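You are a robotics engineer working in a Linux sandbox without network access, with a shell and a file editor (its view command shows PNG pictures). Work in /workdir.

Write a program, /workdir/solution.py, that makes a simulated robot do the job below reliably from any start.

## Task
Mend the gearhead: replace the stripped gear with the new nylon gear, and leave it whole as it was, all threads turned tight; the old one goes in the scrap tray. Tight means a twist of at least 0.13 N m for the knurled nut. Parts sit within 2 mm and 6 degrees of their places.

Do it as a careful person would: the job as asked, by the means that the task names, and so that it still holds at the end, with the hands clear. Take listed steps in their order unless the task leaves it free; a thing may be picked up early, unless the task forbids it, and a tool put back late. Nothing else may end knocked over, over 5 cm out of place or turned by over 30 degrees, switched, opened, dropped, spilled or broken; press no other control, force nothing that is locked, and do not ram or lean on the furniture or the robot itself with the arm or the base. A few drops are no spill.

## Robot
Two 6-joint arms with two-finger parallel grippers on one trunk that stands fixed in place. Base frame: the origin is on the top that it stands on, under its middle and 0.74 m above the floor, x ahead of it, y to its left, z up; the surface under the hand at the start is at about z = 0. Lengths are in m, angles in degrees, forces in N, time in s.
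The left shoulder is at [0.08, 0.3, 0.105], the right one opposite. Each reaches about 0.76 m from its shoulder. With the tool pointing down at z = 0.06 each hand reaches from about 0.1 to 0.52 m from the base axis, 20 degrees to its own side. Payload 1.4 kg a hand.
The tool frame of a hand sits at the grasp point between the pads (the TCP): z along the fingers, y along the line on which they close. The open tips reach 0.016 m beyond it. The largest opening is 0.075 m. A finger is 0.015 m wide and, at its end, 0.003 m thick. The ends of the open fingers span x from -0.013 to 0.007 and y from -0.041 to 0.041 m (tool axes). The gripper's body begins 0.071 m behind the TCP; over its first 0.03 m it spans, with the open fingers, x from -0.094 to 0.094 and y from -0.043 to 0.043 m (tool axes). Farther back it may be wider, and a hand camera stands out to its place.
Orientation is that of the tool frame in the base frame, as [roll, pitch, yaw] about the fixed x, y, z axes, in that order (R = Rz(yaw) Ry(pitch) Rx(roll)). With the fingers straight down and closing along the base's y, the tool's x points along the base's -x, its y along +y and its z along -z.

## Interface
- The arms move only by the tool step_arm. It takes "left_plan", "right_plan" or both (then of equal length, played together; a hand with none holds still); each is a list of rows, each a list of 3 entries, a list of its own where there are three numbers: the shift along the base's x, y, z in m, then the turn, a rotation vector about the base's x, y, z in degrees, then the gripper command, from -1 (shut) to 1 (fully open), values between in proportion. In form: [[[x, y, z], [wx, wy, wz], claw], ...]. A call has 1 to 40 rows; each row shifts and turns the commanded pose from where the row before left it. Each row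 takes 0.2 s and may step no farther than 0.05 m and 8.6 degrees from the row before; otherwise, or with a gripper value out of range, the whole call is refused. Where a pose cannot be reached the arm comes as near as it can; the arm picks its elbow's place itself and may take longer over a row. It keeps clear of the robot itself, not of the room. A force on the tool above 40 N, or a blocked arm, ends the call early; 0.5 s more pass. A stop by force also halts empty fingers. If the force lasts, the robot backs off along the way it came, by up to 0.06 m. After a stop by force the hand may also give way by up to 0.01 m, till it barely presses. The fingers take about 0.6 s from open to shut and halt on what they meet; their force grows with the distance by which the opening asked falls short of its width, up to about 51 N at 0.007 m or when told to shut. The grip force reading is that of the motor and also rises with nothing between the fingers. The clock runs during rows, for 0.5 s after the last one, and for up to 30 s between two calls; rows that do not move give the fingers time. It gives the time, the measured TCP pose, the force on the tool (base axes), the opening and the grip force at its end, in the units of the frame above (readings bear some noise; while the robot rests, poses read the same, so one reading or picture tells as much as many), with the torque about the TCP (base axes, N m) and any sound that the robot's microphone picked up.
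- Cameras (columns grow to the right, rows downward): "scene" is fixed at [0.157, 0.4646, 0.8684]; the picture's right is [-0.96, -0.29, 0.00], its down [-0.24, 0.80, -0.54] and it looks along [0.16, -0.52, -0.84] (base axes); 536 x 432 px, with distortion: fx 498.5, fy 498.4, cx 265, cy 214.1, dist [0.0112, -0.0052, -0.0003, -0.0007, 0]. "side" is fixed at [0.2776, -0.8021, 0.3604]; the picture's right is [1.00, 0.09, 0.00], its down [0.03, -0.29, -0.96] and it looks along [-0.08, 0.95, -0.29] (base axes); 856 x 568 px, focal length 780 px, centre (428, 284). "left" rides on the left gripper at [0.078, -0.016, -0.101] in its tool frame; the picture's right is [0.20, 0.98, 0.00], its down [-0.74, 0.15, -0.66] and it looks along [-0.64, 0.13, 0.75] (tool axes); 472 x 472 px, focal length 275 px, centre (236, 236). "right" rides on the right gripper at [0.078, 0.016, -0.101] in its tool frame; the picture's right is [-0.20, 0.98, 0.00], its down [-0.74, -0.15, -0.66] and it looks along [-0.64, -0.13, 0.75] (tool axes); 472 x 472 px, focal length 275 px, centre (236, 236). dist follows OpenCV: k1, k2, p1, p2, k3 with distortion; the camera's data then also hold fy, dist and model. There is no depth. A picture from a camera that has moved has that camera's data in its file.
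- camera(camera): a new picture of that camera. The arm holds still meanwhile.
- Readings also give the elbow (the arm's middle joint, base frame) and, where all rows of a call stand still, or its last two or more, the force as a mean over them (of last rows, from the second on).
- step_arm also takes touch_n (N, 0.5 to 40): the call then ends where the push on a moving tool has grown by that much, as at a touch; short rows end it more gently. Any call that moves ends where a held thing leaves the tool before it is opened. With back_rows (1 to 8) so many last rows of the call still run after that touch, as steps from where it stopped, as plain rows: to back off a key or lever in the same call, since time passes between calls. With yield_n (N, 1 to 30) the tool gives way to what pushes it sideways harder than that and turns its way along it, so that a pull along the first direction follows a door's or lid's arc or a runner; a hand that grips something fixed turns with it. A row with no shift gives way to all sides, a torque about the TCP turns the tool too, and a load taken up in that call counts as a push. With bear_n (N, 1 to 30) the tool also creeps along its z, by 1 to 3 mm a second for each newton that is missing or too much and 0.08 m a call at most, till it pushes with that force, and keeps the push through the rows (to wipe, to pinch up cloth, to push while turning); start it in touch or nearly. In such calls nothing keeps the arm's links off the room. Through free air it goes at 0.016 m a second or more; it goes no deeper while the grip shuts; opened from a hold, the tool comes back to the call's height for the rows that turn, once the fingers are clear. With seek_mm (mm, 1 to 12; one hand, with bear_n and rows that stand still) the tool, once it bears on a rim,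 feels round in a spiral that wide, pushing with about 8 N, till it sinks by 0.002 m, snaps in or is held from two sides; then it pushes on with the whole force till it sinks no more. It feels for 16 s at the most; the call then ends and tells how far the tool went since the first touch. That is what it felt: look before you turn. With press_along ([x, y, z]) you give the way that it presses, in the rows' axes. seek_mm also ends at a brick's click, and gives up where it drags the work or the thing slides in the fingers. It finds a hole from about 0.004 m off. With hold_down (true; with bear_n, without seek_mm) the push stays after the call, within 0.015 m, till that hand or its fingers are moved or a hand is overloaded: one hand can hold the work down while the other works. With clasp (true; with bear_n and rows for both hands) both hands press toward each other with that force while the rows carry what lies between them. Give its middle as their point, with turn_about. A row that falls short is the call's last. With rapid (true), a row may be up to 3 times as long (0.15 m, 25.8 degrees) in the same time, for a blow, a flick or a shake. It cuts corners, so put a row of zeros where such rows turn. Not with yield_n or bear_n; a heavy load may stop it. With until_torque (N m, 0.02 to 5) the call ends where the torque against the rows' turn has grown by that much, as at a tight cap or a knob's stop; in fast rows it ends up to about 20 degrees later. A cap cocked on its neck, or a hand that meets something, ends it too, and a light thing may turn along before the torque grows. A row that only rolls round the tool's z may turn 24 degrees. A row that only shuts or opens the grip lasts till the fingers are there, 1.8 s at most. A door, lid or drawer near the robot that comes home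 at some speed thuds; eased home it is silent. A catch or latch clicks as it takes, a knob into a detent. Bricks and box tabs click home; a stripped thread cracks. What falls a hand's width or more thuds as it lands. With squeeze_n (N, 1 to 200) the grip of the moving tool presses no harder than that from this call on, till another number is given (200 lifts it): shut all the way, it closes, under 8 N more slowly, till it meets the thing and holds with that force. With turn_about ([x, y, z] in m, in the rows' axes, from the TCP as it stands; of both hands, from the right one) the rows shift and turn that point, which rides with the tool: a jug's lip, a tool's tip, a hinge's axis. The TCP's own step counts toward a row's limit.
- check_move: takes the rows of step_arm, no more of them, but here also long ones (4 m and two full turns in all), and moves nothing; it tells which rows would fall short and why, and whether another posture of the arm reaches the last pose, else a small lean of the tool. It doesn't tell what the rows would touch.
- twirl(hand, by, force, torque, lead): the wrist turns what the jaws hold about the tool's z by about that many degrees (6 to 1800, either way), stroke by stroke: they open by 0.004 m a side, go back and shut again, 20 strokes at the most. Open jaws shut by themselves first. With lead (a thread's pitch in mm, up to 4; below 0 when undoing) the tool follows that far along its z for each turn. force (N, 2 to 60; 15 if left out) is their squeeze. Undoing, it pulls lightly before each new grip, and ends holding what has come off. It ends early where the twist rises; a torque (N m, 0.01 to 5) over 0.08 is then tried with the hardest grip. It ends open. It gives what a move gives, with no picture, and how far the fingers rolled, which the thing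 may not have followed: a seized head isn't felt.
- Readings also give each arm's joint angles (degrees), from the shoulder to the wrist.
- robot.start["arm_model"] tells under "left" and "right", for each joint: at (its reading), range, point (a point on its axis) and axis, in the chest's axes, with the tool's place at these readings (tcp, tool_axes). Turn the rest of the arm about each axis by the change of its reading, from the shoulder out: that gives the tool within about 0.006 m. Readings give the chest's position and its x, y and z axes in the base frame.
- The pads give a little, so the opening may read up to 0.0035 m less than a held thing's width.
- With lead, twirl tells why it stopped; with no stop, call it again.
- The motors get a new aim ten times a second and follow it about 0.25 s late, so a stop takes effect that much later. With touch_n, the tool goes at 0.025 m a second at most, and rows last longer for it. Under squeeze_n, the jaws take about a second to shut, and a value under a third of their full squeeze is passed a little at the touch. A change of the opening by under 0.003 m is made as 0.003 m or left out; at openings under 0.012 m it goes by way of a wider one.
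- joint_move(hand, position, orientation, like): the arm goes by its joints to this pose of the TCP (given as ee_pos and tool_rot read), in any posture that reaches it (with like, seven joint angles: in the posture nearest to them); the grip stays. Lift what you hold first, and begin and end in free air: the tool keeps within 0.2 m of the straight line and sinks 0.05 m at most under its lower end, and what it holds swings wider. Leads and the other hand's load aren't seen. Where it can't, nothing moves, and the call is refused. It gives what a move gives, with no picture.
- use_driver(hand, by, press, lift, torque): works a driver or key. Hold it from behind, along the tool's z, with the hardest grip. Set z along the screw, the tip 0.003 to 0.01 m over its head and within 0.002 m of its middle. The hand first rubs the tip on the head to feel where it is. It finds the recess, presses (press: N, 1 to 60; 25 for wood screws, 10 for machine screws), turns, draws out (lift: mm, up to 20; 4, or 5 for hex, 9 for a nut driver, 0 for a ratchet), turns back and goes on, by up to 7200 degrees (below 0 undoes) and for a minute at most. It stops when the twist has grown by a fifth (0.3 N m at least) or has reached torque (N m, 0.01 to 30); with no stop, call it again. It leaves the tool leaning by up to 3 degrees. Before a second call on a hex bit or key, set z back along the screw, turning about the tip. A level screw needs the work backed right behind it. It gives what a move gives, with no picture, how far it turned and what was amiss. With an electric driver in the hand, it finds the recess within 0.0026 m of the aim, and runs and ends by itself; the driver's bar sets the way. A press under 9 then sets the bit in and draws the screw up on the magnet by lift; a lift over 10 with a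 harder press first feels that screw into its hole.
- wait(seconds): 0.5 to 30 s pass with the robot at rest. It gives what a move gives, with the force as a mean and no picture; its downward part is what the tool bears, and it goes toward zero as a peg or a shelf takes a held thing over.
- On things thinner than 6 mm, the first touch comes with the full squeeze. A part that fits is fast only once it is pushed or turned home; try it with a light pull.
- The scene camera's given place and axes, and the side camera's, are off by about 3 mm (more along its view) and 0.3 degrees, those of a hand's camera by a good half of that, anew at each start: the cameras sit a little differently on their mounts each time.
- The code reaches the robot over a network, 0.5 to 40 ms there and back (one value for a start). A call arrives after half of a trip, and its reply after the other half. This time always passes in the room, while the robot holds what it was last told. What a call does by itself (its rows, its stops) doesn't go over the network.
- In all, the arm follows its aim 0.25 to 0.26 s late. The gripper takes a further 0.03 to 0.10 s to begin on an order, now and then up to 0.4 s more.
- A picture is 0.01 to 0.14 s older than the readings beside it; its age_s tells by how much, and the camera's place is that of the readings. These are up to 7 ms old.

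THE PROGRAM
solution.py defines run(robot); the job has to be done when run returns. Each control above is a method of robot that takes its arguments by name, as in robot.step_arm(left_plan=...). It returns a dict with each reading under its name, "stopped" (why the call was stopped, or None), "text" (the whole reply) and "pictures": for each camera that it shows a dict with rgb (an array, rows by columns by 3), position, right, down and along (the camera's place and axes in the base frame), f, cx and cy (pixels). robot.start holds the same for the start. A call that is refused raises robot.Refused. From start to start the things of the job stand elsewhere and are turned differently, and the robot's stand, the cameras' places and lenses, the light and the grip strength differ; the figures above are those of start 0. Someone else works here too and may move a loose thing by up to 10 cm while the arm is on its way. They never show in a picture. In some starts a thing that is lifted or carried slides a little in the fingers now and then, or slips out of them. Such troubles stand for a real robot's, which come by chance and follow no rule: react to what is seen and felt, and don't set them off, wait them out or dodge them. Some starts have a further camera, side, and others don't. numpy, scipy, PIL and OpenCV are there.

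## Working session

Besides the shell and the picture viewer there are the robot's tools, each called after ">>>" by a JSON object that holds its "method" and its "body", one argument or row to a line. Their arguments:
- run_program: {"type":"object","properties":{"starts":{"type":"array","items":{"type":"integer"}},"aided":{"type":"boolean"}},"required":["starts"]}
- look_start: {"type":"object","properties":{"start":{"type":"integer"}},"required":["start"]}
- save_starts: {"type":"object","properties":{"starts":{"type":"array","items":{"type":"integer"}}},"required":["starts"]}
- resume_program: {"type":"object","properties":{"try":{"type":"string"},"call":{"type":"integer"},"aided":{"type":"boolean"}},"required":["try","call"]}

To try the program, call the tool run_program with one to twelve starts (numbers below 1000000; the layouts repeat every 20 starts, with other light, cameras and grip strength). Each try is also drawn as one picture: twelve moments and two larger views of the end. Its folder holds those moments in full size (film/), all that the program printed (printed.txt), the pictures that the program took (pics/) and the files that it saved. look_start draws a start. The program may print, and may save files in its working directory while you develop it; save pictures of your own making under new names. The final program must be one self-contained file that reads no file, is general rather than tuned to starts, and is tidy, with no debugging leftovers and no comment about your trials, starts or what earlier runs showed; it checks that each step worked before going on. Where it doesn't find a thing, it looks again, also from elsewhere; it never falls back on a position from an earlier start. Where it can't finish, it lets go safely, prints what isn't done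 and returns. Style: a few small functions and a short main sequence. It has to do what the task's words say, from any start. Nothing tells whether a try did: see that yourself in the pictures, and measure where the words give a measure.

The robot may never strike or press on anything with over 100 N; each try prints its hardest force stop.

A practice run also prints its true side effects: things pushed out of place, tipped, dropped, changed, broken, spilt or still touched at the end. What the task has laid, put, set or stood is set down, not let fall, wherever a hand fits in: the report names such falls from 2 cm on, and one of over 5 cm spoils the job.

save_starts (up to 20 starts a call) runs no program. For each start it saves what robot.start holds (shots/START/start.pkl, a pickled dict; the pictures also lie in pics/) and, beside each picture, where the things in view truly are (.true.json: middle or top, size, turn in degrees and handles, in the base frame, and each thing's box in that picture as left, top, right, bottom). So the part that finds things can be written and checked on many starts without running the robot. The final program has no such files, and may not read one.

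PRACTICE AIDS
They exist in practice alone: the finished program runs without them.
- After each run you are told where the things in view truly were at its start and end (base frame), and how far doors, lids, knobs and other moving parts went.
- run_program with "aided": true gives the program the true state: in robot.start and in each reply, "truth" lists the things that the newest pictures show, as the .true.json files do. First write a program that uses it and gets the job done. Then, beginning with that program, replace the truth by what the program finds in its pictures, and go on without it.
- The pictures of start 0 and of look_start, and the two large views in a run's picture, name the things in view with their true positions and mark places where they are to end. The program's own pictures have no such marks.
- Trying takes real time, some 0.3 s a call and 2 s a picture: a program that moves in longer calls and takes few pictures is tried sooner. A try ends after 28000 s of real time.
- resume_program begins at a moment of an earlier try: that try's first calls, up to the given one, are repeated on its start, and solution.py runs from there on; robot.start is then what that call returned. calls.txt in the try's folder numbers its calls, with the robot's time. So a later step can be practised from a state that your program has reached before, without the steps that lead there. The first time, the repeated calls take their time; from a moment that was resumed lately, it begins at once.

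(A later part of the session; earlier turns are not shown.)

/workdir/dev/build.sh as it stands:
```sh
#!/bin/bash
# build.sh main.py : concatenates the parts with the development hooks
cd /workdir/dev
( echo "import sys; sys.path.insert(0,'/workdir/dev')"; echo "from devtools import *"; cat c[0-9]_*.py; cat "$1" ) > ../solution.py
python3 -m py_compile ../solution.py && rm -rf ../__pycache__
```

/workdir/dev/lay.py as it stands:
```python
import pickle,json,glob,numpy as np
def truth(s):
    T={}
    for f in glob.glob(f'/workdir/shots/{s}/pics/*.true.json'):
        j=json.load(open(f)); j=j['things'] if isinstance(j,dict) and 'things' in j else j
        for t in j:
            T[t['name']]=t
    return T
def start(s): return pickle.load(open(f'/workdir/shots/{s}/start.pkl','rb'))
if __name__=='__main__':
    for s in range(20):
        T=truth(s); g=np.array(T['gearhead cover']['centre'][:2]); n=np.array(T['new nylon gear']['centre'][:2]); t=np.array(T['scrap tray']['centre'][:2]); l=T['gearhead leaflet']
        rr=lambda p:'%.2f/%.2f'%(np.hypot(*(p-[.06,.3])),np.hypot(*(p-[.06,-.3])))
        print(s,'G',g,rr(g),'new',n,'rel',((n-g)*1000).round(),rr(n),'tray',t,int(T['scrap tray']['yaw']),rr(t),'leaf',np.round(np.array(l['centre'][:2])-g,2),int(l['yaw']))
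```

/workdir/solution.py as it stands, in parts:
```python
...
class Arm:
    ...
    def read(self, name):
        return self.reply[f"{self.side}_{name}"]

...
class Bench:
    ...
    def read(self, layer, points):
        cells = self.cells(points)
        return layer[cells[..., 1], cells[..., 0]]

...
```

View /workdir/pics/z4.png

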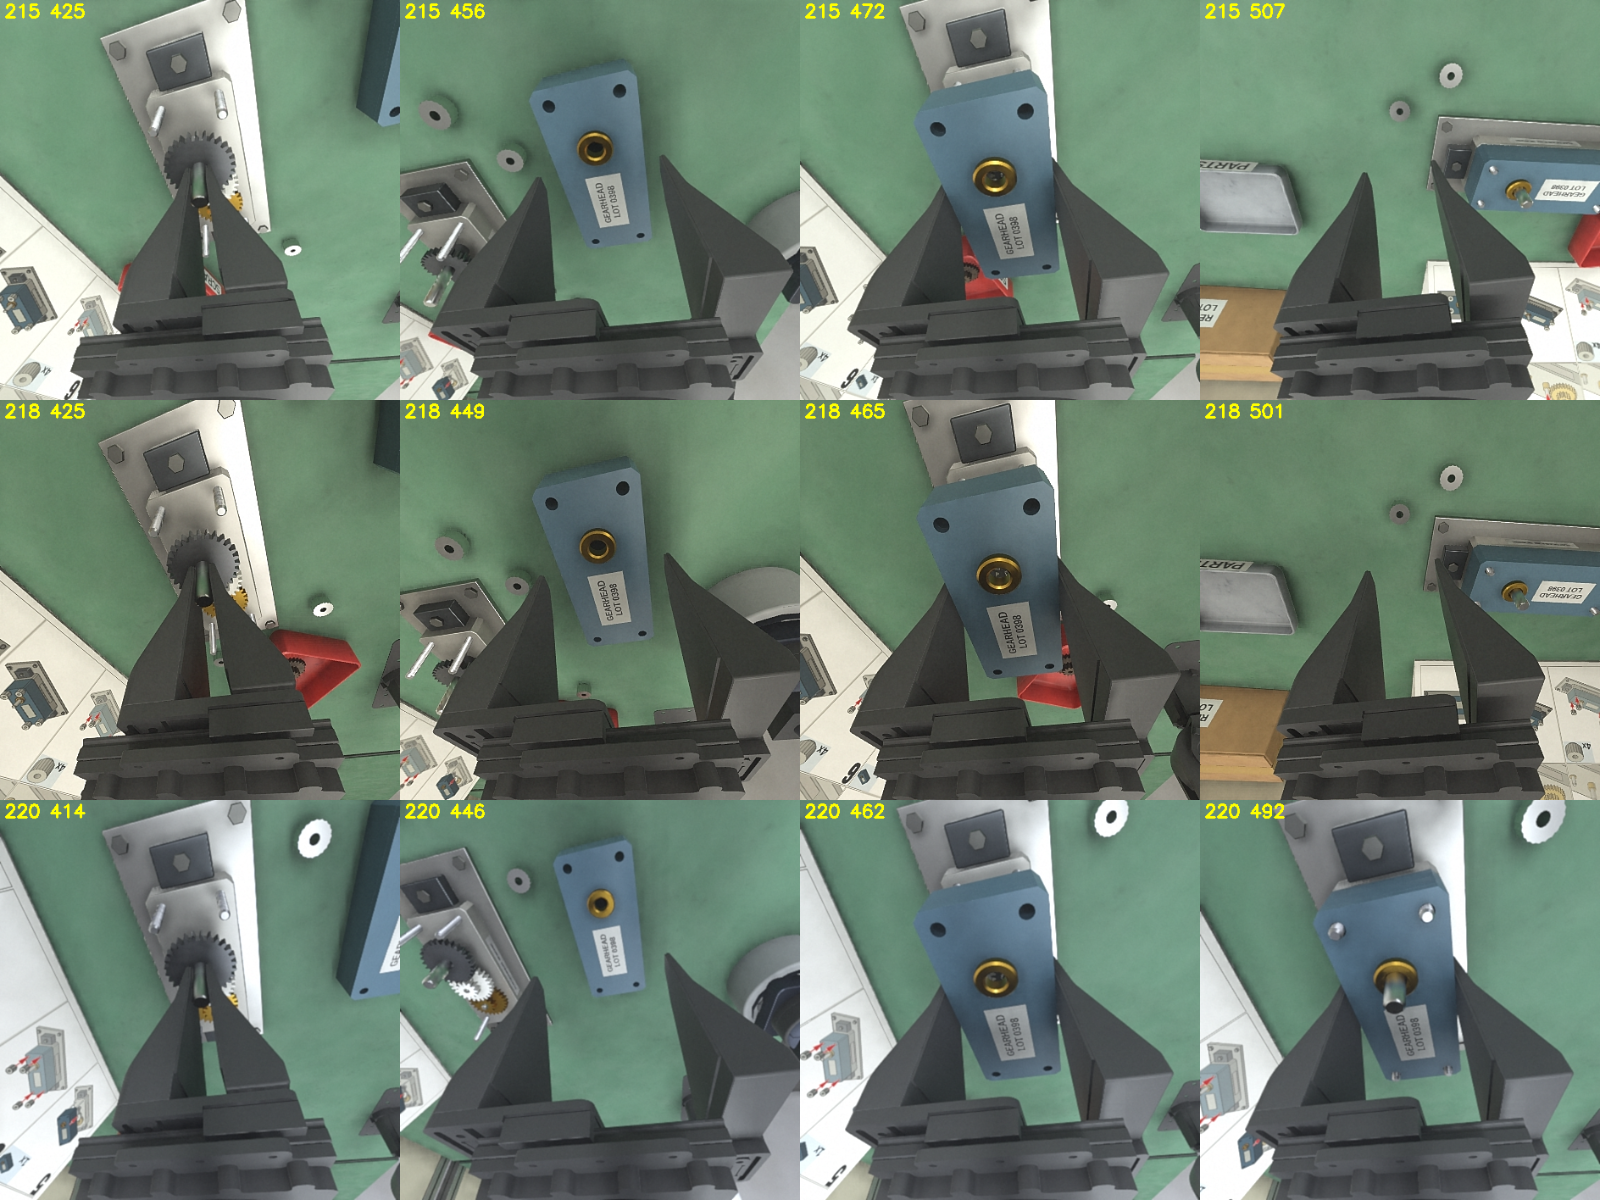

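View /workdir/runs/026_start777006/film.png

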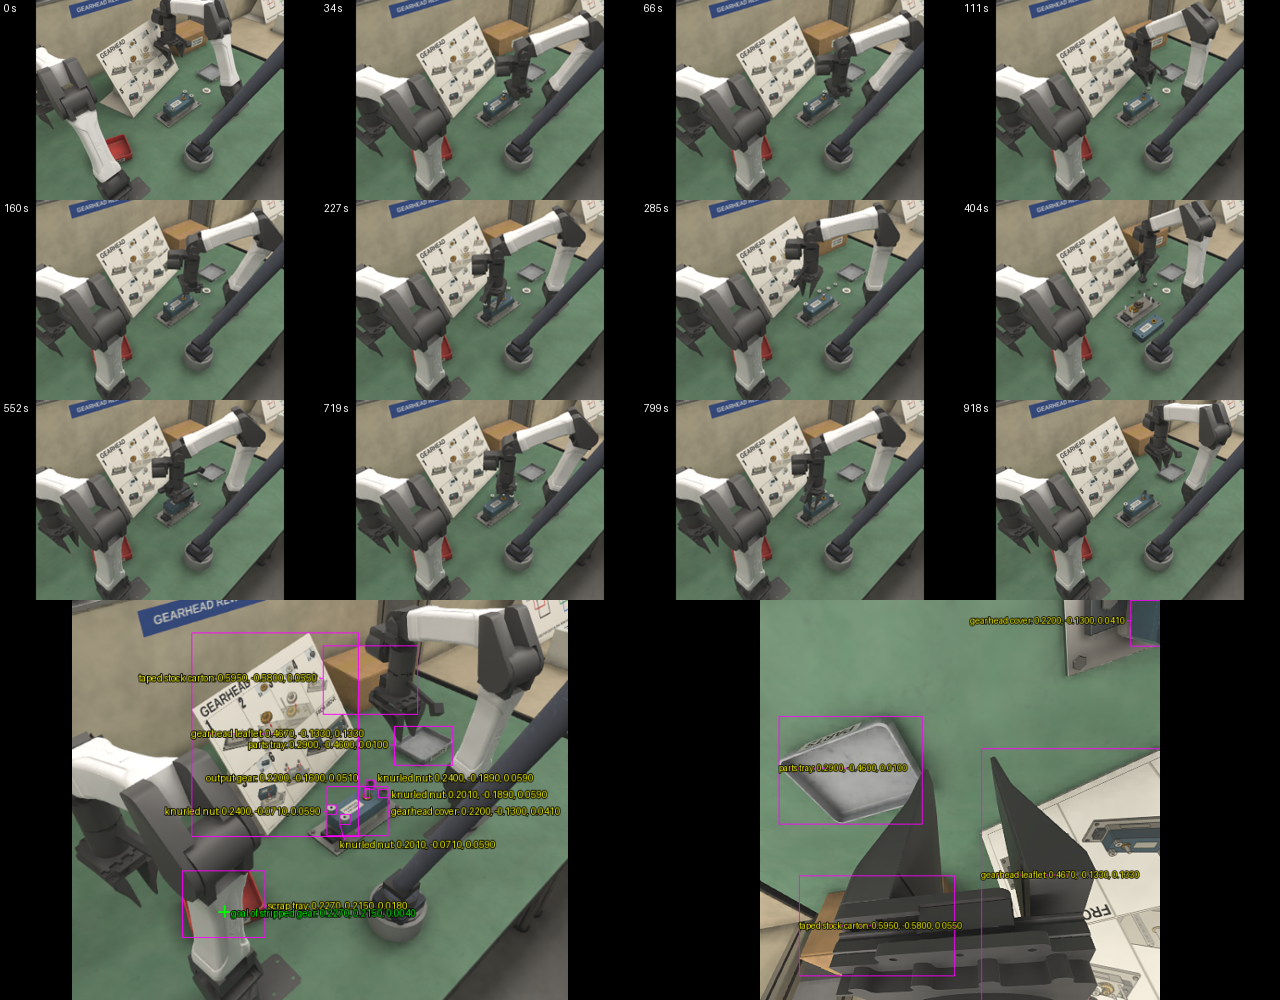

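View /workdir/runs/026_start600005/film.png

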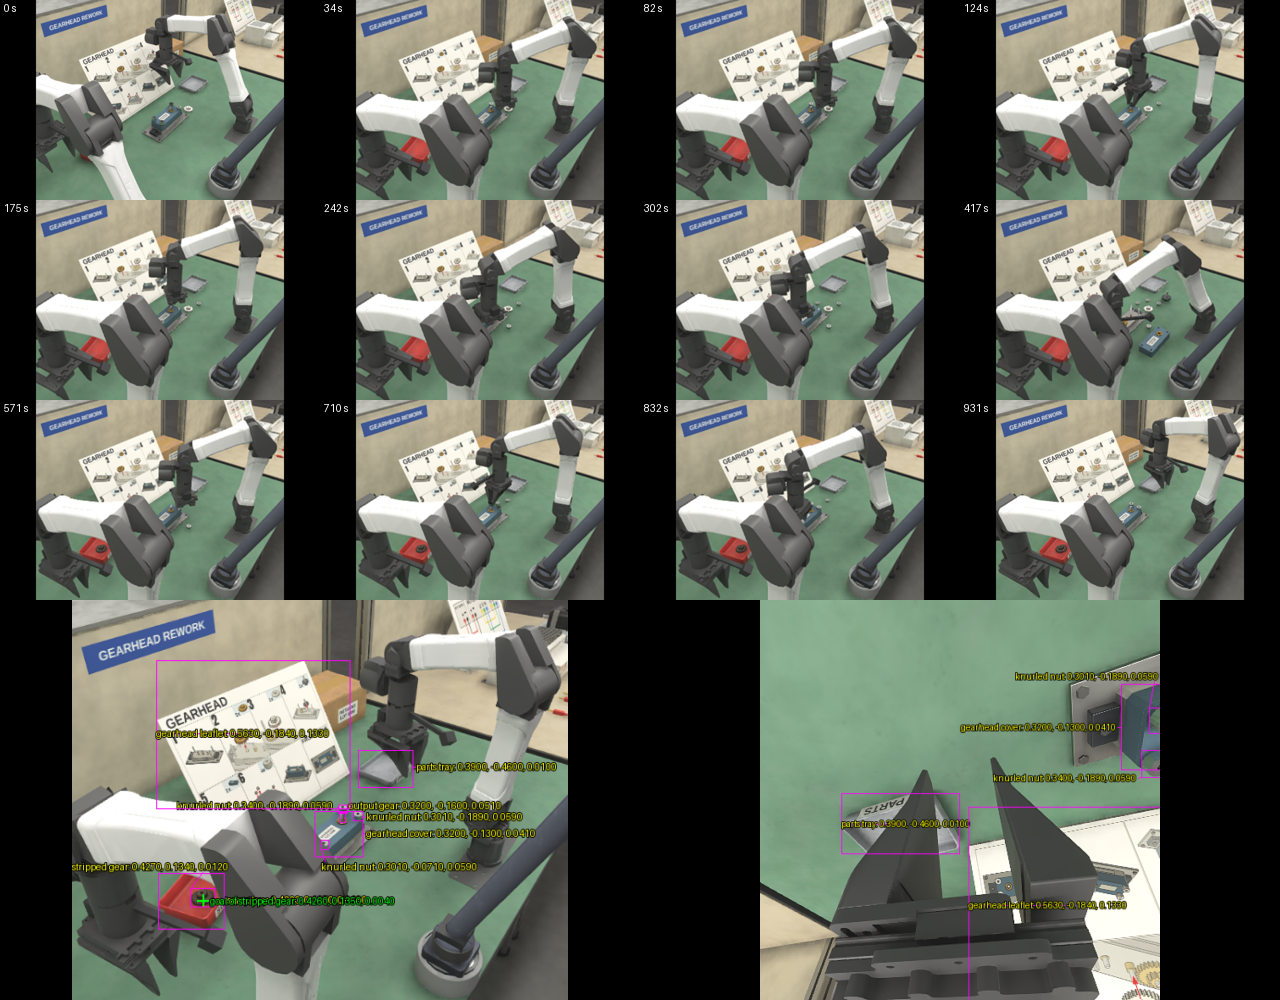

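```bash
cd /workdir; python3 - <<'E'
import cv2,numpy as np,glob,json,re
num=lambda s:int(re.findall(r'/(\d+)_',s)[-1])
fs=sorted(glob.glob('runs/026_start777006/pics/*.png'),key=num)
print([num(f) for f in fs])
pick=[f for f in fs if 425<=num(f)<=500][:10]+sorted(glob.glob('runs/026_start600005/pics/*.png'),key=num)[-2:]
ims=[]
for f in pick:
    im=cv2.imread(f); cv2.putText(im,f.split('/')[1][9:]+' %d'%num(f),(5,20),0,.7,(0,255,255),2); ims.append(cv2.resize(im,(400,400)))
while len(ims)%4: ims.append(ims[0]*0)
cv2.imwrite('pics/z5.png',np.vstack([np.hstack(ims[i:i+4]) for i in range(0,len(ims),4)]))
E
cat > dev/unused.py <<'E'
import ast,collections
src=open('/workdir/solution.py').read(); t=ast.parse(src)
loads=collections.Counter(); stores=collections.defaultdict(list)
for n in ast.walk(t):
    if isinstance(n,ast.Attribute):
        (loads.update([n.attr]) if isinstance(n.ctx,ast.Load) else stores[n.attr].append(n.lineno))
    if isinstance(n,ast.Name) and isinstance(n.ctx,ast.Load): loads.update([n.id])
print('attrs never read',{k:v for k,v in stores.items() if not loads[k]})
for n in ast.walk(t):
    if isinstance(n,(ast.FunctionDef,ast.ClassDef)) and not loads[n.name] and not n.name.startswith('__'): print('def unused',n.name)
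for n in t.body:
    if isinstance(n,ast.Assign):
        for m in ast.walk(n):
            if isinstance(m,ast.Name) and isinstance(m.ctx,ast.Store) and not loads[m.id]: print('const unused',m.id)
for f in ast.walk(t):
    if isinstance(f,ast.FunctionDef):
        L={m.id for m in ast.walk(f) if isinstance(m,ast.Name) and isinstance(m.ctx,ast.Load)}
        S={m.id for m in ast.walk(f) if isinstance(m,ast.Name) and isinstance(m.ctx,ast.Store)}|{a.arg for a in f.args.args}
        u=S-L-{'_','self'}
        if u: print(f.name,u)
print('longest line',max(map(len,src.splitlines())), sum(len(l)>120 for l in src.splitlines()))
print('longest defs',sorted(((f.end_lineno-f.lineno+1,f.name) for f in ast.walk(t) if isinstance(f,ast.FunctionDef)),reverse=True)[:8])
E
python3 dev/unused.py; cat dev/m3.py; cat dev/inject.py
```

```text
[0, 0, 0, 0, 3, 4, 5, 6, 8, 11, 13, 16, 19, 22, 24, 27, 29, 75, 78, 89, 91, 136, 139, 150, 153, 196, 198, 209, 211, 250, 253, 264, 266, 270, 274, 284, 286, 290, 293, 305, 307, 310, 313, 325, 327, 333, 335, 348, 351, 353, 360, 362, 366, 371, 377, 396, 399, 401, 408, 410, 414, 419, 422, 437, 441, 443, 448, 453, 455, 460, 462, 466, 489, 492, 494, 499, 501, 505, 555, 557, 564, 566, 570, 620, 622, 624, 626, 633, 635, 640, 645, 647, 695, 697, 702, 705, 709]
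attrs never read {}
def unused run
pick {'cost'}
longest line 134 19
longest defs [(26, 'search'), (26, 'locate'), (25, 'gearhead_shape'), (23, 'scrap'), (21, 'fetch'), (20, '__init__'), (18, 'tighten'), (18, 'set_up')]


# development only: opens the fingers on the way, to test the recovery
import lay
DROP = dict(share=None, step=None, plan=[])
_play, _carry, _do, _run = Arm.play, Job.carry, Job.do, run
def play(self, rows, **options):
    if self.load is not None and DROP['share'] is not None:
        k = min(int(DROP['share'] * len(rows)), len(rows) - 1); DROP['share'] = None
        wide = min(OPEN, self.load.width + 0.008)
        rows = rows[:k] + [(step, wide) for step, _ in rows[k:k + 1]] + [(np.zeros(6), wide)]
        log('@@@@@ injected drop of', self.load.name)
    return _play(self, rows, **options)
def carry(self, arm, tool):
    for entry in DROP['plan']:
        if entry[0] == DROP['step']:
            DROP['plan'].remove(entry); DROP['share'] = entry[1]; break
    return _carry(self, arm, tool)
def do(self, step, part):
    DROP['step'] = 0 if DROP['step'] is None else DROP['step'] + 1
    return _do(self, step, part)
Arm.play, Job.carry, Job.do = play, carry, do
# steps: 0-3 nuts off, 4 cover off, 5 output off, 6 old gear, 7 new gear, 8 output on, 9 cover on, 10-13 nuts on
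PLANS = {130: [(5, .25), (8, .8)], 132: [(5, .5), (9, .5)], 133: [(8, .6), (4, .4)], 134: [(5, .05), (8, .3)], 135: [(8, .9), (4, .75)],
         136: [(5, .8), (9, .25)], 137: [(8, .7), (5, .4)], 138: [(5, .15), (9, .7)], 139: [(8, .5), (7, .6)], 140: [(8, .99), (6, .3)]}
def run(robot):
    key = np.array(robot.start['pictures']['scene']['position'])
    for s, plan in PLANS.items():
        if norm(np.array(lay.start(s)['pictures']['scene']['position']) - key) < 1e-6:
            DROP['plan'] = list(plan); log('plan', s, plan)
    _run(Spy(robot))


# development only: opens the fingers on the way, to see how dropped parts land
DROP = dict(row=None, rng=None)
_play = Arm.play
def play(self, rows, **options):
    if self.load is not None and DROP['row'] is not None:
        moving = [k for k, (step, jaws) in enumerate(rows) if norm(step[:3]) > 0]
        if len(moving) > DROP['row']:
            k = moving[DROP['row']]; DROP['row'] = None
            wide = min(OPEN, self.load.kind.width + 0.008)
            rows = rows[:k] + [(step, wide) for step, _ in rows[k:k + 2]]
            log('@@@@@ injected drop of', self.load.name)
        else:
            DROP['row'] -= len(moving)
    return _play(self, rows, **options)
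Arm.play = play
```

View /workdir/pics/z5.png

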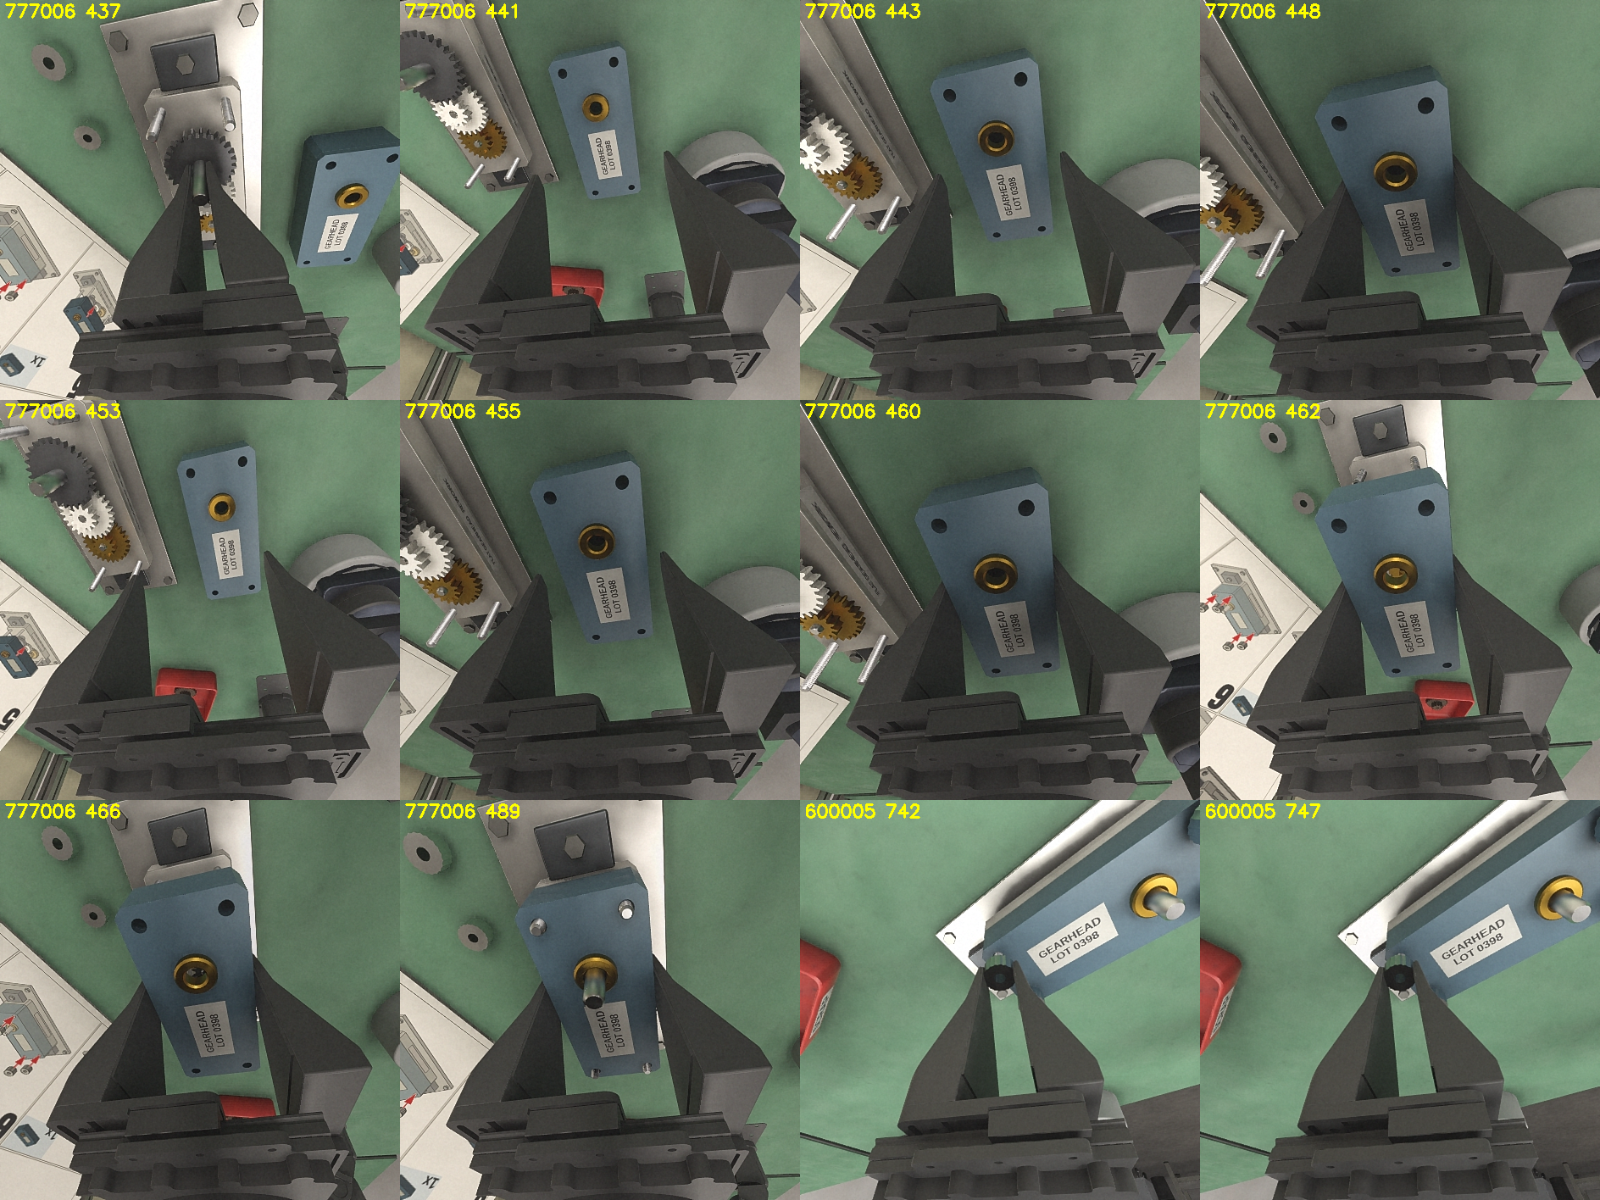

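```bash
cd /workdir/dev; python3 - <<'E'
import re
s=open('m3.py').read()
new='''PLANS = {143: [(5, .3), (9, .3)], 144: [(8, .8), (4, .6)], 145: [(8, .9), (10, .3)], 147: [(5, .6), (9, .85)], 148: [(8, .4), (1, .6)],
         149: [(5, .1), (4, .25)], 150: [(8, .99), (9, .15)], 151: [(5, .45), (7, .3)], 152: [(8, .6), (6, .6)], 153: [(5, .75), (4, .85)],
         154: [(8, .2), (9, .6)], 155: [(8, .75), (5, .2)]}
def run'''
s=re.sub(r'PLANS = \{.*?\}\ndef run',new,s,flags=re.S)
open('m3.py','w').write(s)
E
cd /workdir; bash dev/build.sh m3.py; tail -12 solution.py
```

```text
    return _do(self, step, part)
Arm.play, Job.carry, Job.do = play, carry, do
# steps: 0-3 nuts off, 4 cover off, 5 output off, 6 old gear, 7 new gear, 8 output on, 9 cover on, 10-13 nuts on
PLANS = {143: [(5, .3), (9, .3)], 144: [(8, .8), (4, .6)], 145: [(8, .9), (10, .3)], 147: [(5, .6), (9, .85)], 148: [(8, .4), (1, .6)],
         149: [(5, .1), (4, .25)], 150: [(8, .99), (9, .15)], 151: [(5, .45), (7, .3)], 152: [(8, .6), (6, .6)], 153: [(5, .75), (4, .85)],
         154: [(8, .2), (9, .6)], 155: [(8, .75), (5, .2)]}
def run(robot):
    key = np.array(robot.start['pictures']['scene']['position'])
    for s, plan in PLANS.items():
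        if norm(np.array(lay.start(s)['pictures']['scene']['position']) - key) < 1e-6:
            DROP['plan'] = list(plan); log('plan', s, plan)
    _run(Spy(robot))
```

>>> {"method": "run_program", "body": {
  "starts": [143,144,145,147,148,149,150,151,152,153,154,155],
  "aided": true
}}

```text
start 143: the program ran to its end; ended at 998 s after 790 calls; force stops 0; side effects: none; picture: runs/027_start143/film.png
truly, at the start (base frame, m): gearhead cover middle [0.22, -0.13, 0.041], turned -90.0 degrees; new nylon gear middle [0.3, -0.22, 0.008], turned -164.0 degrees; output gear middle [0.22, -0.16, 0.051], turned -90.0 degrees; knurled nut middle [0.2, -0.071, 0.06], turned -90.0 degrees; knurled nut middle [0.24, -0.071, 0.06], turned -90.0 degrees; knurled nut middle [0.2, -0.189, 0.06], turned -90.0 degrees; knurled nut middle [0.239, -0.189, 0.06], turned -90.0 degrees; scrap top [0.245, 0.064, 0.004], turned -121.0 degrees; parts tray middle [0.29, -0.46, 0.01], turned -90.0 degrees; scrap tray middle [0.245, 0.064, 0.018], turned -121.0 degrees; gearhead leaflet middle [0.512, -0.017, 0.133], turned -78.0 degrees; taped stock carton middle [0.595, -0.58, 0.055], turned -94.0 degrees
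truly, at the end (base frame, m): gearhead cover middle [0.22, -0.13, 0.041], turned -90.0 degrees; brass gear middle [0.22, -0.101, 0.031], turned -90.0 degrees; new nylon gear middle [0.22, -0.13, 0.039], turned -104.0 degrees; output gear middle [0.22, -0.16, 0.051], turned 122.0 degrees; knurled nut middle [0.201, -0.071, 0.059], turned 96.0 degrees; knurled nut middle [0.24, -0.071, 0.059], turned 75.0 degrees; knurled nut middle [0.201, -0.189, 0.059], turned 90.0 degrees; knurled nut middle [0.24, -0.189, 0.059], turned 92.0 degrees; stripped gear middle [0.243, 0.066, 0.012], turned -59.0 degrees; scrap top [0.245, 0.064, 0.004], turned -121.0 degrees; parts tray middle [0.29, -0.46, 0.01], turned -90.0 degrees; scrap tray middle [0.245, 0.064, 0.018], turned -121.0 degrees; gearhead leaflet middle [0.512, -0.017, 0.133], turned -78.0 degrees; taped stock carton middle [0.595, -0.58, 0.055], turned -94.0 degrees
The output gear has slipped from the fingers; trying again
The cover has slipped from the fingers; trying again

start 144: the program ran to its end; ended at 742 s after 603 calls; force stops 0; side effects: none; picture: runs/027_start144/film.png
truly, at the start (base frame, m): gearhead cover middle [0.27, 0.02, 0.041], turned -90.0 degrees; new nylon gear middle [0.093, 0.002, 0.008], turned 99.0 degrees; output gear middle [0.27, -0.01, 0.051], turned -90.0 degrees; knurled nut middle [0.25, 0.079, 0.06], turned -90.0 degrees; knurled nut middle [0.29, 0.079, 0.06], turned -90.0 degrees; knurled nut middle [0.25, -0.039, 0.06], turned -90.0 degrees; knurled nut middle [0.289, -0.039, 0.06], turned -90.0 degrees; scrap top [0.38, 0.342, 0.004], turned -61.0 degrees; scrap tray middle [0.38, 0.342, 0.018], turned -61.0 degrees; parts tray middle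 [0.34, -0.31, 0.01], turned -90.0 degrees; taped stock carton middle [0.645, -0.43, 0.055], turned -94.0 degrees; gearhead leaflet middle [0.573, -0.016, 0.133], turned -79.0 degrees
truly, at the end (base frame, m): gearhead cover middle [0.372, -0.097, 0.016], turned -91.0 degrees; brass gear middle [0.27, 0.049, 0.031], turned -90.0 degrees; new nylon gear middle [0.093, 0.002, 0.008], turned 99.0 degrees; output gear middle [0.27, -0.01, 0.051], turned -90.0 degrees; knurled nut middle [0.244, 0.165, 0.007], turned 116.0 degrees; knurled nut middle [0.188, 0.117, 0.007], turned 31.0 degrees; knurled nut middle [0.222, -0.123, 0.007], turned 41.0 degrees; knurled nut middle [0.189, -0.083, 0.007], turned 123.0 degrees; stripped gear middle [0.27, 0.021, 0.039], turned -90.0 degrees; scrap top [0.38, 0.342, 0.004], turned -61.0 degrees; parts tray middle [0.34, -0.31, 0.01], turned -90.0 degrees; scrap tray middle [0.38, 0.342, 0.018], turned -61.0 degrees; taped stock carton middle [0.645, -0.43, 0.055], turned -94.0 degrees; gearhead leaflet middle [0.573, -0.016, 0.133], turned -79.0 degrees
The cover has slipped from the fingers; trying again
Stopped: the cover cannot be picked up. Not done: take off the cover, take off the output gear, take off the stripped gear, put on the new gear, put on the output gear, put on the cover, put on the nut, put on the nut, put on the nut, put on the nut.

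start 145: the program ran to its end; ended at 1075 s after 858 calls; force stops 0; side effects: none; picture: runs/027_start145/film.png
truly, at the start (base frame, m): gearhead cover middle [0.32, -0.13, 0.041], turned -90.0 degrees; new nylon gear middle [0.301, -0.271, 0.008], turned -166.0 degrees; output gear middle [0.32, -0.16, 0.051], turned -90.0 degrees; knurled nut middle [0.3, -0.071, 0.06], turned -90.0 degrees; knurled nut middle [0.34, -0.071, 0.06], turned -90.0 degrees; knurled nut middle [0.3, -0.189, 0.06], turned -90.0 degrees; knurled nut middle [0.339, -0.189, 0.06], turned -90.0 degrees; scrap top [0.426, 0.135, 0.004], turned -74.0 degrees; scrap tray middle [0.426, 0.135, 0.018], turned -74.0 degrees; gearhead leaflet middle [0.563, -0.184, 0.133], turned -93.0 degrees; parts tray middle [0.39, -0.46, 0.01], turned -90.0 degrees; taped stock carton middle [0.695, -0.58, 0.055], turned -94.0 degrees
truly, at the end (base frame, m): gearhead cover middle [0.32, -0.13, 0.041], turned -90.0 degrees; new nylon gear middle [0.32, -0.129, 0.039], turned -74.0 degrees; output gear middle [0.32, -0.16, 0.051], turned 46.0 degrees; knurled nut middle [0.301, -0.071, 0.059], turned 91.0 degrees; knurled nut middle [0.34, -0.071, 0.059], turned 91.0 degrees; knurled nut middle [0.301, -0.189, 0.059], turned 115.0 degrees; knurled nut middle [0.339, -0.189, 0.059], turned 88.0 degrees; stripped gear middle [0.424, 0.135, 0.012], turned -75.0 degrees; scrap top [0.426, 0.135, 0.004], turned -74.0 degrees; parts tray middle [0.39, -0.46, 0.01], turned -90.0 degrees; scrap tray middle [0.426, 0.135, 0.018], turned -74.0 degrees; gearhead leaflet middle [0.563, -0.184, 0.133], turned -93.0 degrees
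The output gear has slipped from the fingers; trying again
The nut has slipped from the fingers; trying again

start 147: the program ran to its end; ended at 822 s after 647 calls; force stops 0; side effects: none; picture: runs/027_start147/film.png
truly, at the start (base frame, m): gearhead cover middle [0.32, -0.08, 0.041], turned -90.0 degrees; new nylon gear middle [0.152, -0.1, 0.008], turned 56.0 degrees; output gear middle [0.32, -0.11, 0.051], turned -90.0 degrees; knurled nut middle [0.3, -0.021, 0.06], turned -90.0 degrees; knurled nut middle [0.34, -0.021, 0.06], turned -90.0 degrees; knurled nut middle [0.3, -0.139, 0.06], turned -90.0 degrees; knurled nut middle [0.339, -0.139, 0.06], turned -90.0 degrees; scrap top [0.428, 0.192, 0.004], turned -107.0 degrees; scrap tray middle [0.428, 0.192, 0.018], turned -107.0 degrees; parts tray middle [0.39, -0.41, 0.01], turned -90.0 degrees; gearhead leaflet middle [0.647, -0.122, 0.133], turned -86.0 degrees; taped stock carton middle [0.695, -0.53, 0.055], turned -94.0 degrees
truly, at the end (base frame, m): gearhead cover middle [0.365, -0.112, 0.038], turned -114.0 degrees; brass gear middle [0.32, -0.051, 0.031], turned -89.0 degrees; new nylon gear middle [0.32, -0.079, 0.039], turned 78.0 degrees; output gear middle [0.321, -0.11, 0.051], turned 57.0 degrees; knurled nut middle [0.317, -0.222, 0.007], turned 42.0 degrees; knurled nut middle [0.291, -0.262, 0.007], turned 39.0 degrees; knurled nut middle [0.27, -0.222, 0.007], turned 60.0 degrees; knurled nut middle [0.237, -0.165, 0.007], turned 139.0 degrees; parts tray middle [0.39, -0.41, 0.01], turned -90.0 degrees; scrap tray middle [0.428, 0.192, 0.018], turned -107.0 degrees; gearhead leaflet middle [0.647, -0.122, 0.133], turned -86.0 degrees
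The output gear has slipped from the fingers; trying again
The cover has slipped from the fingers; trying again
Stopped: the cover cannot be picked up. Not done: put on the cover, put on the nut, put on the nut, put on the nut, put on the nut.

start 148: the program ran to its end; ended at 403 s after 277 calls; force stops 0; side effects: none; picture: runs/027_start148/film.png
truly, at the start (base frame, m): gearhead cover middle [0.32, -0.08, 0.041], turned -90.0 degrees; new nylon gear middle [0.329, -0.218, 0.008], turned -51.0 degrees; output gear middle [0.32, -0.11, 0.051], turned -90.0 degrees; knurled nut middle [0.3, -0.021, 0.06], turned -90.0 degrees; knurled nut middle [0.34, -0.021, 0.06], turned -90.0 degrees; knurled nut middle [0.3, -0.139, 0.06], turned -90.0 degrees; knurled nut middle [0.339, -0.139, 0.06], turned -90.0 degrees; scrap top [0.284, 0.259, 0.004], turned -63.0 degrees; scrap tray middle [0.284, 0.259, 0.018], turned -63.0 degrees; parts tray middle [0.39, -0.41, 0.01], turned -90.0 degrees; gearhead leaflet middle [0.583, -0.034, 0.133], turned -80.0 degrees; taped stock carton middle [0.695, -0.53, 0.055], turned -94.0 degrees
truly, at the end (base frame, m): gearhead cover middle [0.32, -0.08, 0.041], turned -90.0 degrees; new nylon gear middle [0.329, -0.218, 0.008], turned -51.0 degrees; output gear middle [0.32, -0.11, 0.051], turned -90.0 degrees; knurled nut middle [0.3, -0.021, 0.06], turned -90.0 degrees; knurled nut middle [0.339, -0.021, 0.06], turned -90.0 degrees; knurled nut middle [0.268, -0.223, 0.007], turned 61.0 degrees; knurled nut middle [0.284, -0.161, 0.013], turned 166.0 degrees; scrap top [0.284, 0.259, 0.004], turned -63.0 degrees; scrap tray middle [0.284, 0.259, 0.018], turned -63.0 degrees; parts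 tray middle [0.39, -0.41, 0.01], turned -90.0 degrees; gearhead leaflet middle [0.583, -0.034, 0.133], turned -80.0 degrees
The nut has slipped from the fingers; trying again
Stopped: the nut cannot be picked up. Not done: take off the nut, take off the nut, take off the nut, take off the cover, take off the output gear, take off the stripped gear, put on the new gear, put on the output gear, put on the cover, put on the nut, put on the nut, put on the nut, put on the nut.

start 149: the program ran to its end; ended at 1041 s after 838 calls; force stops 0; side effects: none; picture: runs/027_start149/film.png
truly, at the start (base frame, m): gearhead cover middle [0.32, -0.08, 0.041], turned -90.0 degrees; new nylon gear middle [0.194, -0.077, 0.008], turned 61.0 degrees; output gear middle [0.32, -0.11, 0.051], turned -90.0 degrees; knurled nut middle [0.3, -0.021, 0.06], turned -90.0 degrees; knurled nut middle [0.34, -0.021, 0.06], turned -90.0 degrees; knurled nut middle [0.3, -0.139, 0.06], turned -90.0 degrees; knurled nut middle [0.339, -0.139, 0.06], turned -90.0 degrees; scrap top [0.272, 0.265, 0.004], turned -94.0 degrees; parts tray middle [0.39, -0.41, 0.01], turned -90.0 degrees; scrap tray middle [0.272, 0.265, 0.018], turned -94.0 degrees; gearhead leaflet middle [0.569, -0.093, 0.133], turned -101.0 degrees; taped stock carton middle [0.695, -0.53, 0.055], turned -94.0 degrees
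truly, at the end (base frame, m): gearhead cover middle [0.32, -0.08, 0.041], turned -90.0 degrees; new nylon gear middle [0.32, -0.079, 0.039], turned 102.0 degrees; output gear middle [0.32, -0.11, 0.051], turned -96.0 degrees; knurled nut middle [0.301, -0.021, 0.059], turned 51.0 degrees; knurled nut middle [0.34, -0.021, 0.059], turned 89.0 degrees; knurled nut middle [0.3, -0.139, 0.059], turned 86.0 degrees; knurled nut middle [0.34, -0.139, 0.059], turned 84.0 degrees; stripped gear middle [0.274, 0.266, 0.012], turned -49.0 degrees; scrap top [0.272, 0.265, 0.004], turned -94.0 degrees; scrap tray middle [0.272, 0.265, 0.018], turned -94.0 degrees; parts tray middle [0.39, -0.41, 0.01], turned -90.0 degrees; gearhead leaflet middle [0.569, -0.093, 0.133], turned -101.0 degrees
The cover has slipped from the fingers; trying again
The output gear has slipped from the fingers; trying again

start 150: the program ran to its end; ended at 1073 s after 845 calls; force stops 0; side effects: none; picture: runs/027_start150/film.png
truly, at the start (base frame, m): gearhead cover middle [0.27, 0.02, 0.041], turned -90.0 degrees; new nylon gear middle [0.106, -0.013, 0.008], turned -119.0 degrees; output gear middle [0.27, -0.01, 0.051], turned -90.0 degrees; knurled nut middle [0.25, 0.079, 0.06], turned -90.0 degrees; knurled nut middle [0.29, 0.079, 0.06], turned -90.0 degrees; knurled nut middle [0.25, -0.039, 0.06], turned -90.0 degrees; knurled nut middle [0.289, -0.039, 0.06], turned -90.0 degrees; scrap top [0.248, 0.26, 0.004], turned -101.0 degrees; parts tray middle [0.34, -0.31, 0.01], turned -90.0 degrees; scrap tray middle [0.248, 0.26, 0.018], turned -101.0 degrees; gearhead leaflet middle [0.531, 0.13, 0.133], turned -86.0 degrees; taped stock carton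 middle [0.645, -0.43, 0.055], turned -94.0 degrees
truly, at the end (base frame, m): gearhead cover middle [0.27, 0.02, 0.041], turned -90.0 degrees; new nylon gear middle [0.27, 0.021, 0.039], turned -82.0 degrees; output gear middle [0.27, -0.01, 0.051], turned -122.0 degrees; knurled nut middle [0.251, 0.079, 0.059], turned 91.0 degrees; knurled nut middle [0.29, 0.079, 0.059], turned 85.0 degrees; knurled nut middle [0.251, -0.039, 0.059], turned 99.0 degrees; knurled nut middle [0.29, -0.039, 0.059], turned 82.0 degrees; stripped gear middle [0.249, 0.262, 0.012], turned -25.0 degrees; scrap top [0.248, 0.26, 0.004], turned -101.0 degrees; scrap tray middle [0.248, 0.26, 0.018], turned -101.0 degrees; parts tray middle [0.34, -0.31, 0.01], turned -90.0 degrees; gearhead leaflet middle [0.531, 0.13, 0.133], turned -86.0 degrees; taped stock carton middle [0.645, -0.43, 0.055], turned -94.0 degrees
The output gear has slipped from the fingers; trying again
The output gear has slipped from the fingers; trying again
The cover has slipped from the fingers; trying again

start 151: the program ran to its end; ended at 1099 s after 885 calls; force stops 0; side effects: none; picture: runs/027_start151/film.png
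truly, at the start (base frame, m): gearhead cover middle [0.22, -0.13, 0.041], turned -90.0 degrees; new nylon gear middle [0.237, -0.266, 0.008], turned 138.0 degrees; output gear middle [0.22, -0.16, 0.051], turned -90.0 degrees; knurled nut middle [0.2, -0.071, 0.06], turned -90.0 degrees; knurled nut middle [0.24, -0.071, 0.06], turned -90.0 degrees; knurled nut middle [0.2, -0.189, 0.06], turned -90.0 degrees; knurled nut middle [0.239, -0.189, 0.06], turned -90.0 degrees; gearhead leaflet middle [0.532, -0.149, 0.133], turned -100.0 degrees; parts tray middle [0.29, -0.46, 0.01], turned -90.0 degrees; scrap tray middle [0.278, 0.099, 0.018], turned -105.0 degrees; taped stock carton middle [0.595, -0.58, 0.055], turned -94.0 degrees
truly, at the end (base frame, m): gearhead cover middle [0.22, -0.13, 0.041], turned -90.0 degrees; brass gear middle [0.22, -0.1, 0.031], turned -91.0 degrees; new nylon gear middle [0.22, -0.129, 0.039], turned 104.0 degrees; output gear middle [0.22, -0.16, 0.051], turned 33.0 degrees; knurled nut middle [0.2, -0.071, 0.059], turned 92.0 degrees; knurled nut middle [0.24, -0.071, 0.059], turned -163.0 degrees; knurled nut middle [0.201, -0.189, 0.059], turned 59.0 degrees; knurled nut middle [0.24, -0.189, 0.059], turned 80.0 degrees; stripped gear middle [0.276, 0.099, 0.012], turned -64.0 degrees; scrap top [0.278, 0.099, 0.004], turned -105.0 degrees; parts tray middle [0.29, -0.46, 0.01], turned -90.0 degrees; scrap tray middle [0.278, 0.099, 0.018], turned -105.0 degrees; gearhead leaflet middle [0.532, -0.149, 0.133], turned -100.0 degrees; taped stock carton middle [0.595, -0.58, 0.055], turned -94.0 degrees
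The output gear has slipped from the fingers; trying again
The new gear has slipped from the fingers; trying again

start 152: the program ran to its end; ended at 1007 s after 781 calls; force stops 0; side effects: none; picture: runs/027_start152/film.png
truly, at the start (base frame, m): gearhead cover middle [0.32, -0.03, 0.041], turned -90.0 degrees; new nylon gear middle [0.286, -0.212, 0.008], turned 52.0 degrees; output gear middle [0.32, -0.06, 0.051], turned -90.0 degrees; knurled nut middle [0.3, 0.029, 0.06], turned -90.0 degrees; knurled nut middle [0.34, 0.029, 0.06], turned -90.0 degrees; knurled nut middle [0.3, -0.089, 0.06], turned -90.0 degrees; knurled nut middle [0.339, -0.089, 0.06], turned -90.0 degrees; scrap top [0.308, 0.207, 0.004], turned -91.0 degrees; parts tray middle [0.39, -0.36, 0.01], turned -90.0 degrees; scrap tray middle [0.308, 0.207, 0.018], turned -91.0 degrees; gearhead leaflet middle [0.624, -0.072, 0.133], turned -85.0 degrees; taped stock carton middle [0.695, -0.48, 0.055], turned -94.0 degrees
truly, at the end (base frame, m): gearhead cover middle [0.32, -0.03, 0.041], turned -90.0 degrees; new nylon gear middle [0.32, -0.029, 0.039], turned 132.0 degrees; output gear middle [0.32, -0.06, 0.051], turned -146.0 degrees; knurled nut middle [0.3, 0.029, 0.059], turned 90.0 degrees; knurled nut middle [0.34, 0.029, 0.059], turned 94.0 degrees; knurled nut middle [0.301, -0.089, 0.059], turned 90.0 degrees; knurled nut middle [0.339, -0.089, 0.059], turned 83.0 degrees; scrap top [0.308, 0.207, 0.004], turned -91.0 degrees; parts tray middle [0.39, -0.36, 0.01], turned -90.0 degrees; scrap tray middle [0.308, 0.207, 0.018], turned -91.0 degrees; gearhead leaflet middle [0.624, -0.072, 0.133], turned -85.0 degrees
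The stripped gear has slipped from the fingers; trying again
The output gear has slipped from the fingers; trying again

start 153: the program ran to its end; ended at 990 s after 761 calls; force stops 0; side effects: none; picture: runs/027_start153/film.png
truly, at the start (base frame, m): gearhead cover middle [0.27, -0.13, 0.041], turned -90.0 degrees; new nylon gear middle [0.255, -0.001, 0.008], turned 113.0 degrees; output gear middle [0.27, -0.16, 0.051], turned -90.0 degrees; knurled nut middle [0.25, -0.071, 0.06], turned -90.0 degrees; knurled nut middle [0.29, -0.071, 0.06], turned -90.0 degrees; knurled nut middle [0.25, -0.189, 0.06], turned -90.0 degrees; knurled nut middle [0.289, -0.189, 0.06], turned -90.0 degrees; scrap top [0.252, 0.145, 0.004], turned -71.0 degrees; parts tray middle [0.34, -0.46, 0.01], turned -90.0 degrees; scrap tray middle [0.252, 0.145, 0.018], turned -71.0 degrees; gearhead leaflet middle [0.529, -0.003, 0.133], turned -77.0 degrees; taped stock carton middle [0.645, -0.58, 0.055], turned -94.0 degrees
truly, at the end (base frame, m): gearhead cover middle [0.27, -0.13, 0.041], turned -90.0 degrees; brass gear middle [0.27, -0.101, 0.031], turned -90.0 degrees; new nylon gear middle [0.27, -0.129, 0.039], turned 159.0 degrees; output gear middle [0.27, -0.16, 0.051], turned -81.0 degrees; knurled nut middle [0.251, -0.071, 0.059], turned 96.0 degrees; knurled nut middle [0.29, -0.071, 0.059], turned 121.0 degrees; knurled nut middle [0.251, -0.189, 0.059], turned 90.0 degrees; knurled nut middle [0.29, -0.189, 0.059], turned 90.0 degrees; stripped gear middle [0.254, 0.146, 0.012], turned -83.0 degrees; scrap top [0.252, 0.145, 0.004], turned -71.0 degrees; parts tray middle [0.34, -0.46, 0.01], turned -90.0 degrees; scrap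 tray middle [0.252, 0.145, 0.018], turned -71.0 degrees; gearhead leaflet middle [0.529, -0.003, 0.133], turned -77.0 degrees
The cover has slipped from the fingers; trying again
The output gear has slipped from the fingers; trying again

start 154: the program ran to its end; ended at 1330 s after 1054 calls; force stops 0; side effects: none; picture: runs/027_start154/film.png
truly, at the start (base frame, m): gearhead cover middle [0.27, -0.13, 0.041], turned -90.0 degrees; new nylon gear middle [0.17, -0.179, 0.008], turned -168.0 degrees; output gear middle [0.27, -0.16, 0.051], turned -90.0 degrees; knurled nut middle [0.25, -0.071, 0.06], turned -90.0 degrees; knurled nut middle [0.29, -0.071, 0.06], turned -90.0 degrees; knurled nut middle [0.25, -0.189, 0.06], turned -90.0 degrees; knurled nut middle [0.289, -0.189, 0.06], turned -90.0 degrees; scrap top [0.287, 0.218, 0.004], turned -115.0 degrees; scrap tray middle [0.287, 0.218, 0.018], turned -115.0 degrees; gearhead leaflet middle [0.532, -0.102, 0.133], turned -104.0 degrees; parts tray middle [0.34, -0.46, 0.01], turned -90.0 degrees; taped stock carton middle [0.645, -0.58, 0.055], turned -94.0 degrees
truly, at the end (base frame, m): gearhead cover middle [0.27, -0.13, 0.041], turned -90.0 degrees; brass gear middle [0.27, -0.101, 0.031], turned -90.0 degrees; new nylon gear middle [0.27, -0.129, 0.039], turned -77.0 degrees; output gear middle [0.27, -0.16, 0.051], turned 7.0 degrees; knurled nut middle [0.251, -0.071, 0.059], turned 77.0 degrees; knurled nut middle [0.29, -0.071, 0.059], turned 103.0 degrees; knurled nut middle [0.251, -0.189, 0.059], turned 89.0 degrees; knurled nut middle [0.29, -0.189, 0.059], turned 83.0 degrees; stripped gear middle [0.287, 0.221, 0.012], turned -10.0 degrees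; scrap top [0.287, 0.218, 0.004], turned -115.0 degrees; scrap tray middle [0.287, 0.218, 0.018], turned -115.0 degrees; parts tray middle [0.34, -0.46, 0.01], turned -90.0 degrees; gearhead leaflet middle [0.535, -0.093, 0.133], turned -104.0 degrees
The output gear has slipped from the fingers; trying again
The cover has slipped from the fingers; trying again

start 155: the program ran to its end; ended at 605 s after 408 calls; force stops 0; side effects: none; picture: runs/027_start155/film.png
truly, at the start (base frame, m): gearhead cover middle [0.32, -0.03, 0.041], turned -90.0 degrees; new nylon gear middle [0.406, -0.01, 0.008], turned -64.0 degrees; output gear middle [0.32, -0.06, 0.051], turned -90.0 degrees; knurled nut middle [0.3, 0.029, 0.06], turned -90.0 degrees; knurled nut middle [0.34, 0.029, 0.06], turned -90.0 degrees; knurled nut middle [0.3, -0.089, 0.06], turned -90.0 degrees; knurled nut middle [0.339, -0.089, 0.06], turned -90.0 degrees; scrap top [0.411, 0.149, 0.004], turned -77.0 degrees; parts tray middle [0.39, -0.36, 0.01], turned -90.0 degrees; scrap tray middle [0.411, 0.149, 0.018], turned -77.0 degrees; gearhead leaflet middle [0.599, 0.1, 0.133], turned -88.0 degrees; taped stock carton middle [0.695, -0.48, 0.055], turned -94.0 degrees
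truly, at the end (base frame, m): gearhead cover middle [0.306, -0.062, 0.058], turned -92.0 degrees; brass gear middle [0.32, 0.0, 0.031], turned -86.0 degrees; new nylon gear middle [0.406, -0.01, 0.008], turned -64.0 degrees; output gear middle [0.319, -0.06, 0.051], turned -90.0 degrees; knurled nut middle [0.27, 0.108, 0.007], turned 116.0 degrees; knurled nut middle [0.239, 0.067, 0.007], turned 41.0 degrees; knurled nut middle [0.271, -0.172, 0.007], turned 43.0 degrees; knurled nut middle [0.239, -0.131, 0.007], turned 133.0 degrees; scrap top [0.411, 0.149, 0.004], turned -77.0 degrees; parts tray middle [0.39, -0.36, 0.01], turned -90.0 degrees; scrap tray middle [0.411, 0.149, 0.018], turned -77.0 degrees; gearhead leaflet middle [0.599, 0.1, 0.133], turned -88.0 degrees
The cover has slipped from the fingers; trying again
The cover is not in the fingers; trying again
The cover is not in the fingers; trying again
The cover is not in the fingers; trying again
The cover is not in the fingers; trying again
The cover is not in the fingers; trying again
Stopped: the cover keeps going wrong. Not done: take off the cover, take off the output gear, take off the stripped gear, put on the new gear, put on the output gear, put on the cover, put on the nut, put on the nut, put on the nut, put on the nut.
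```

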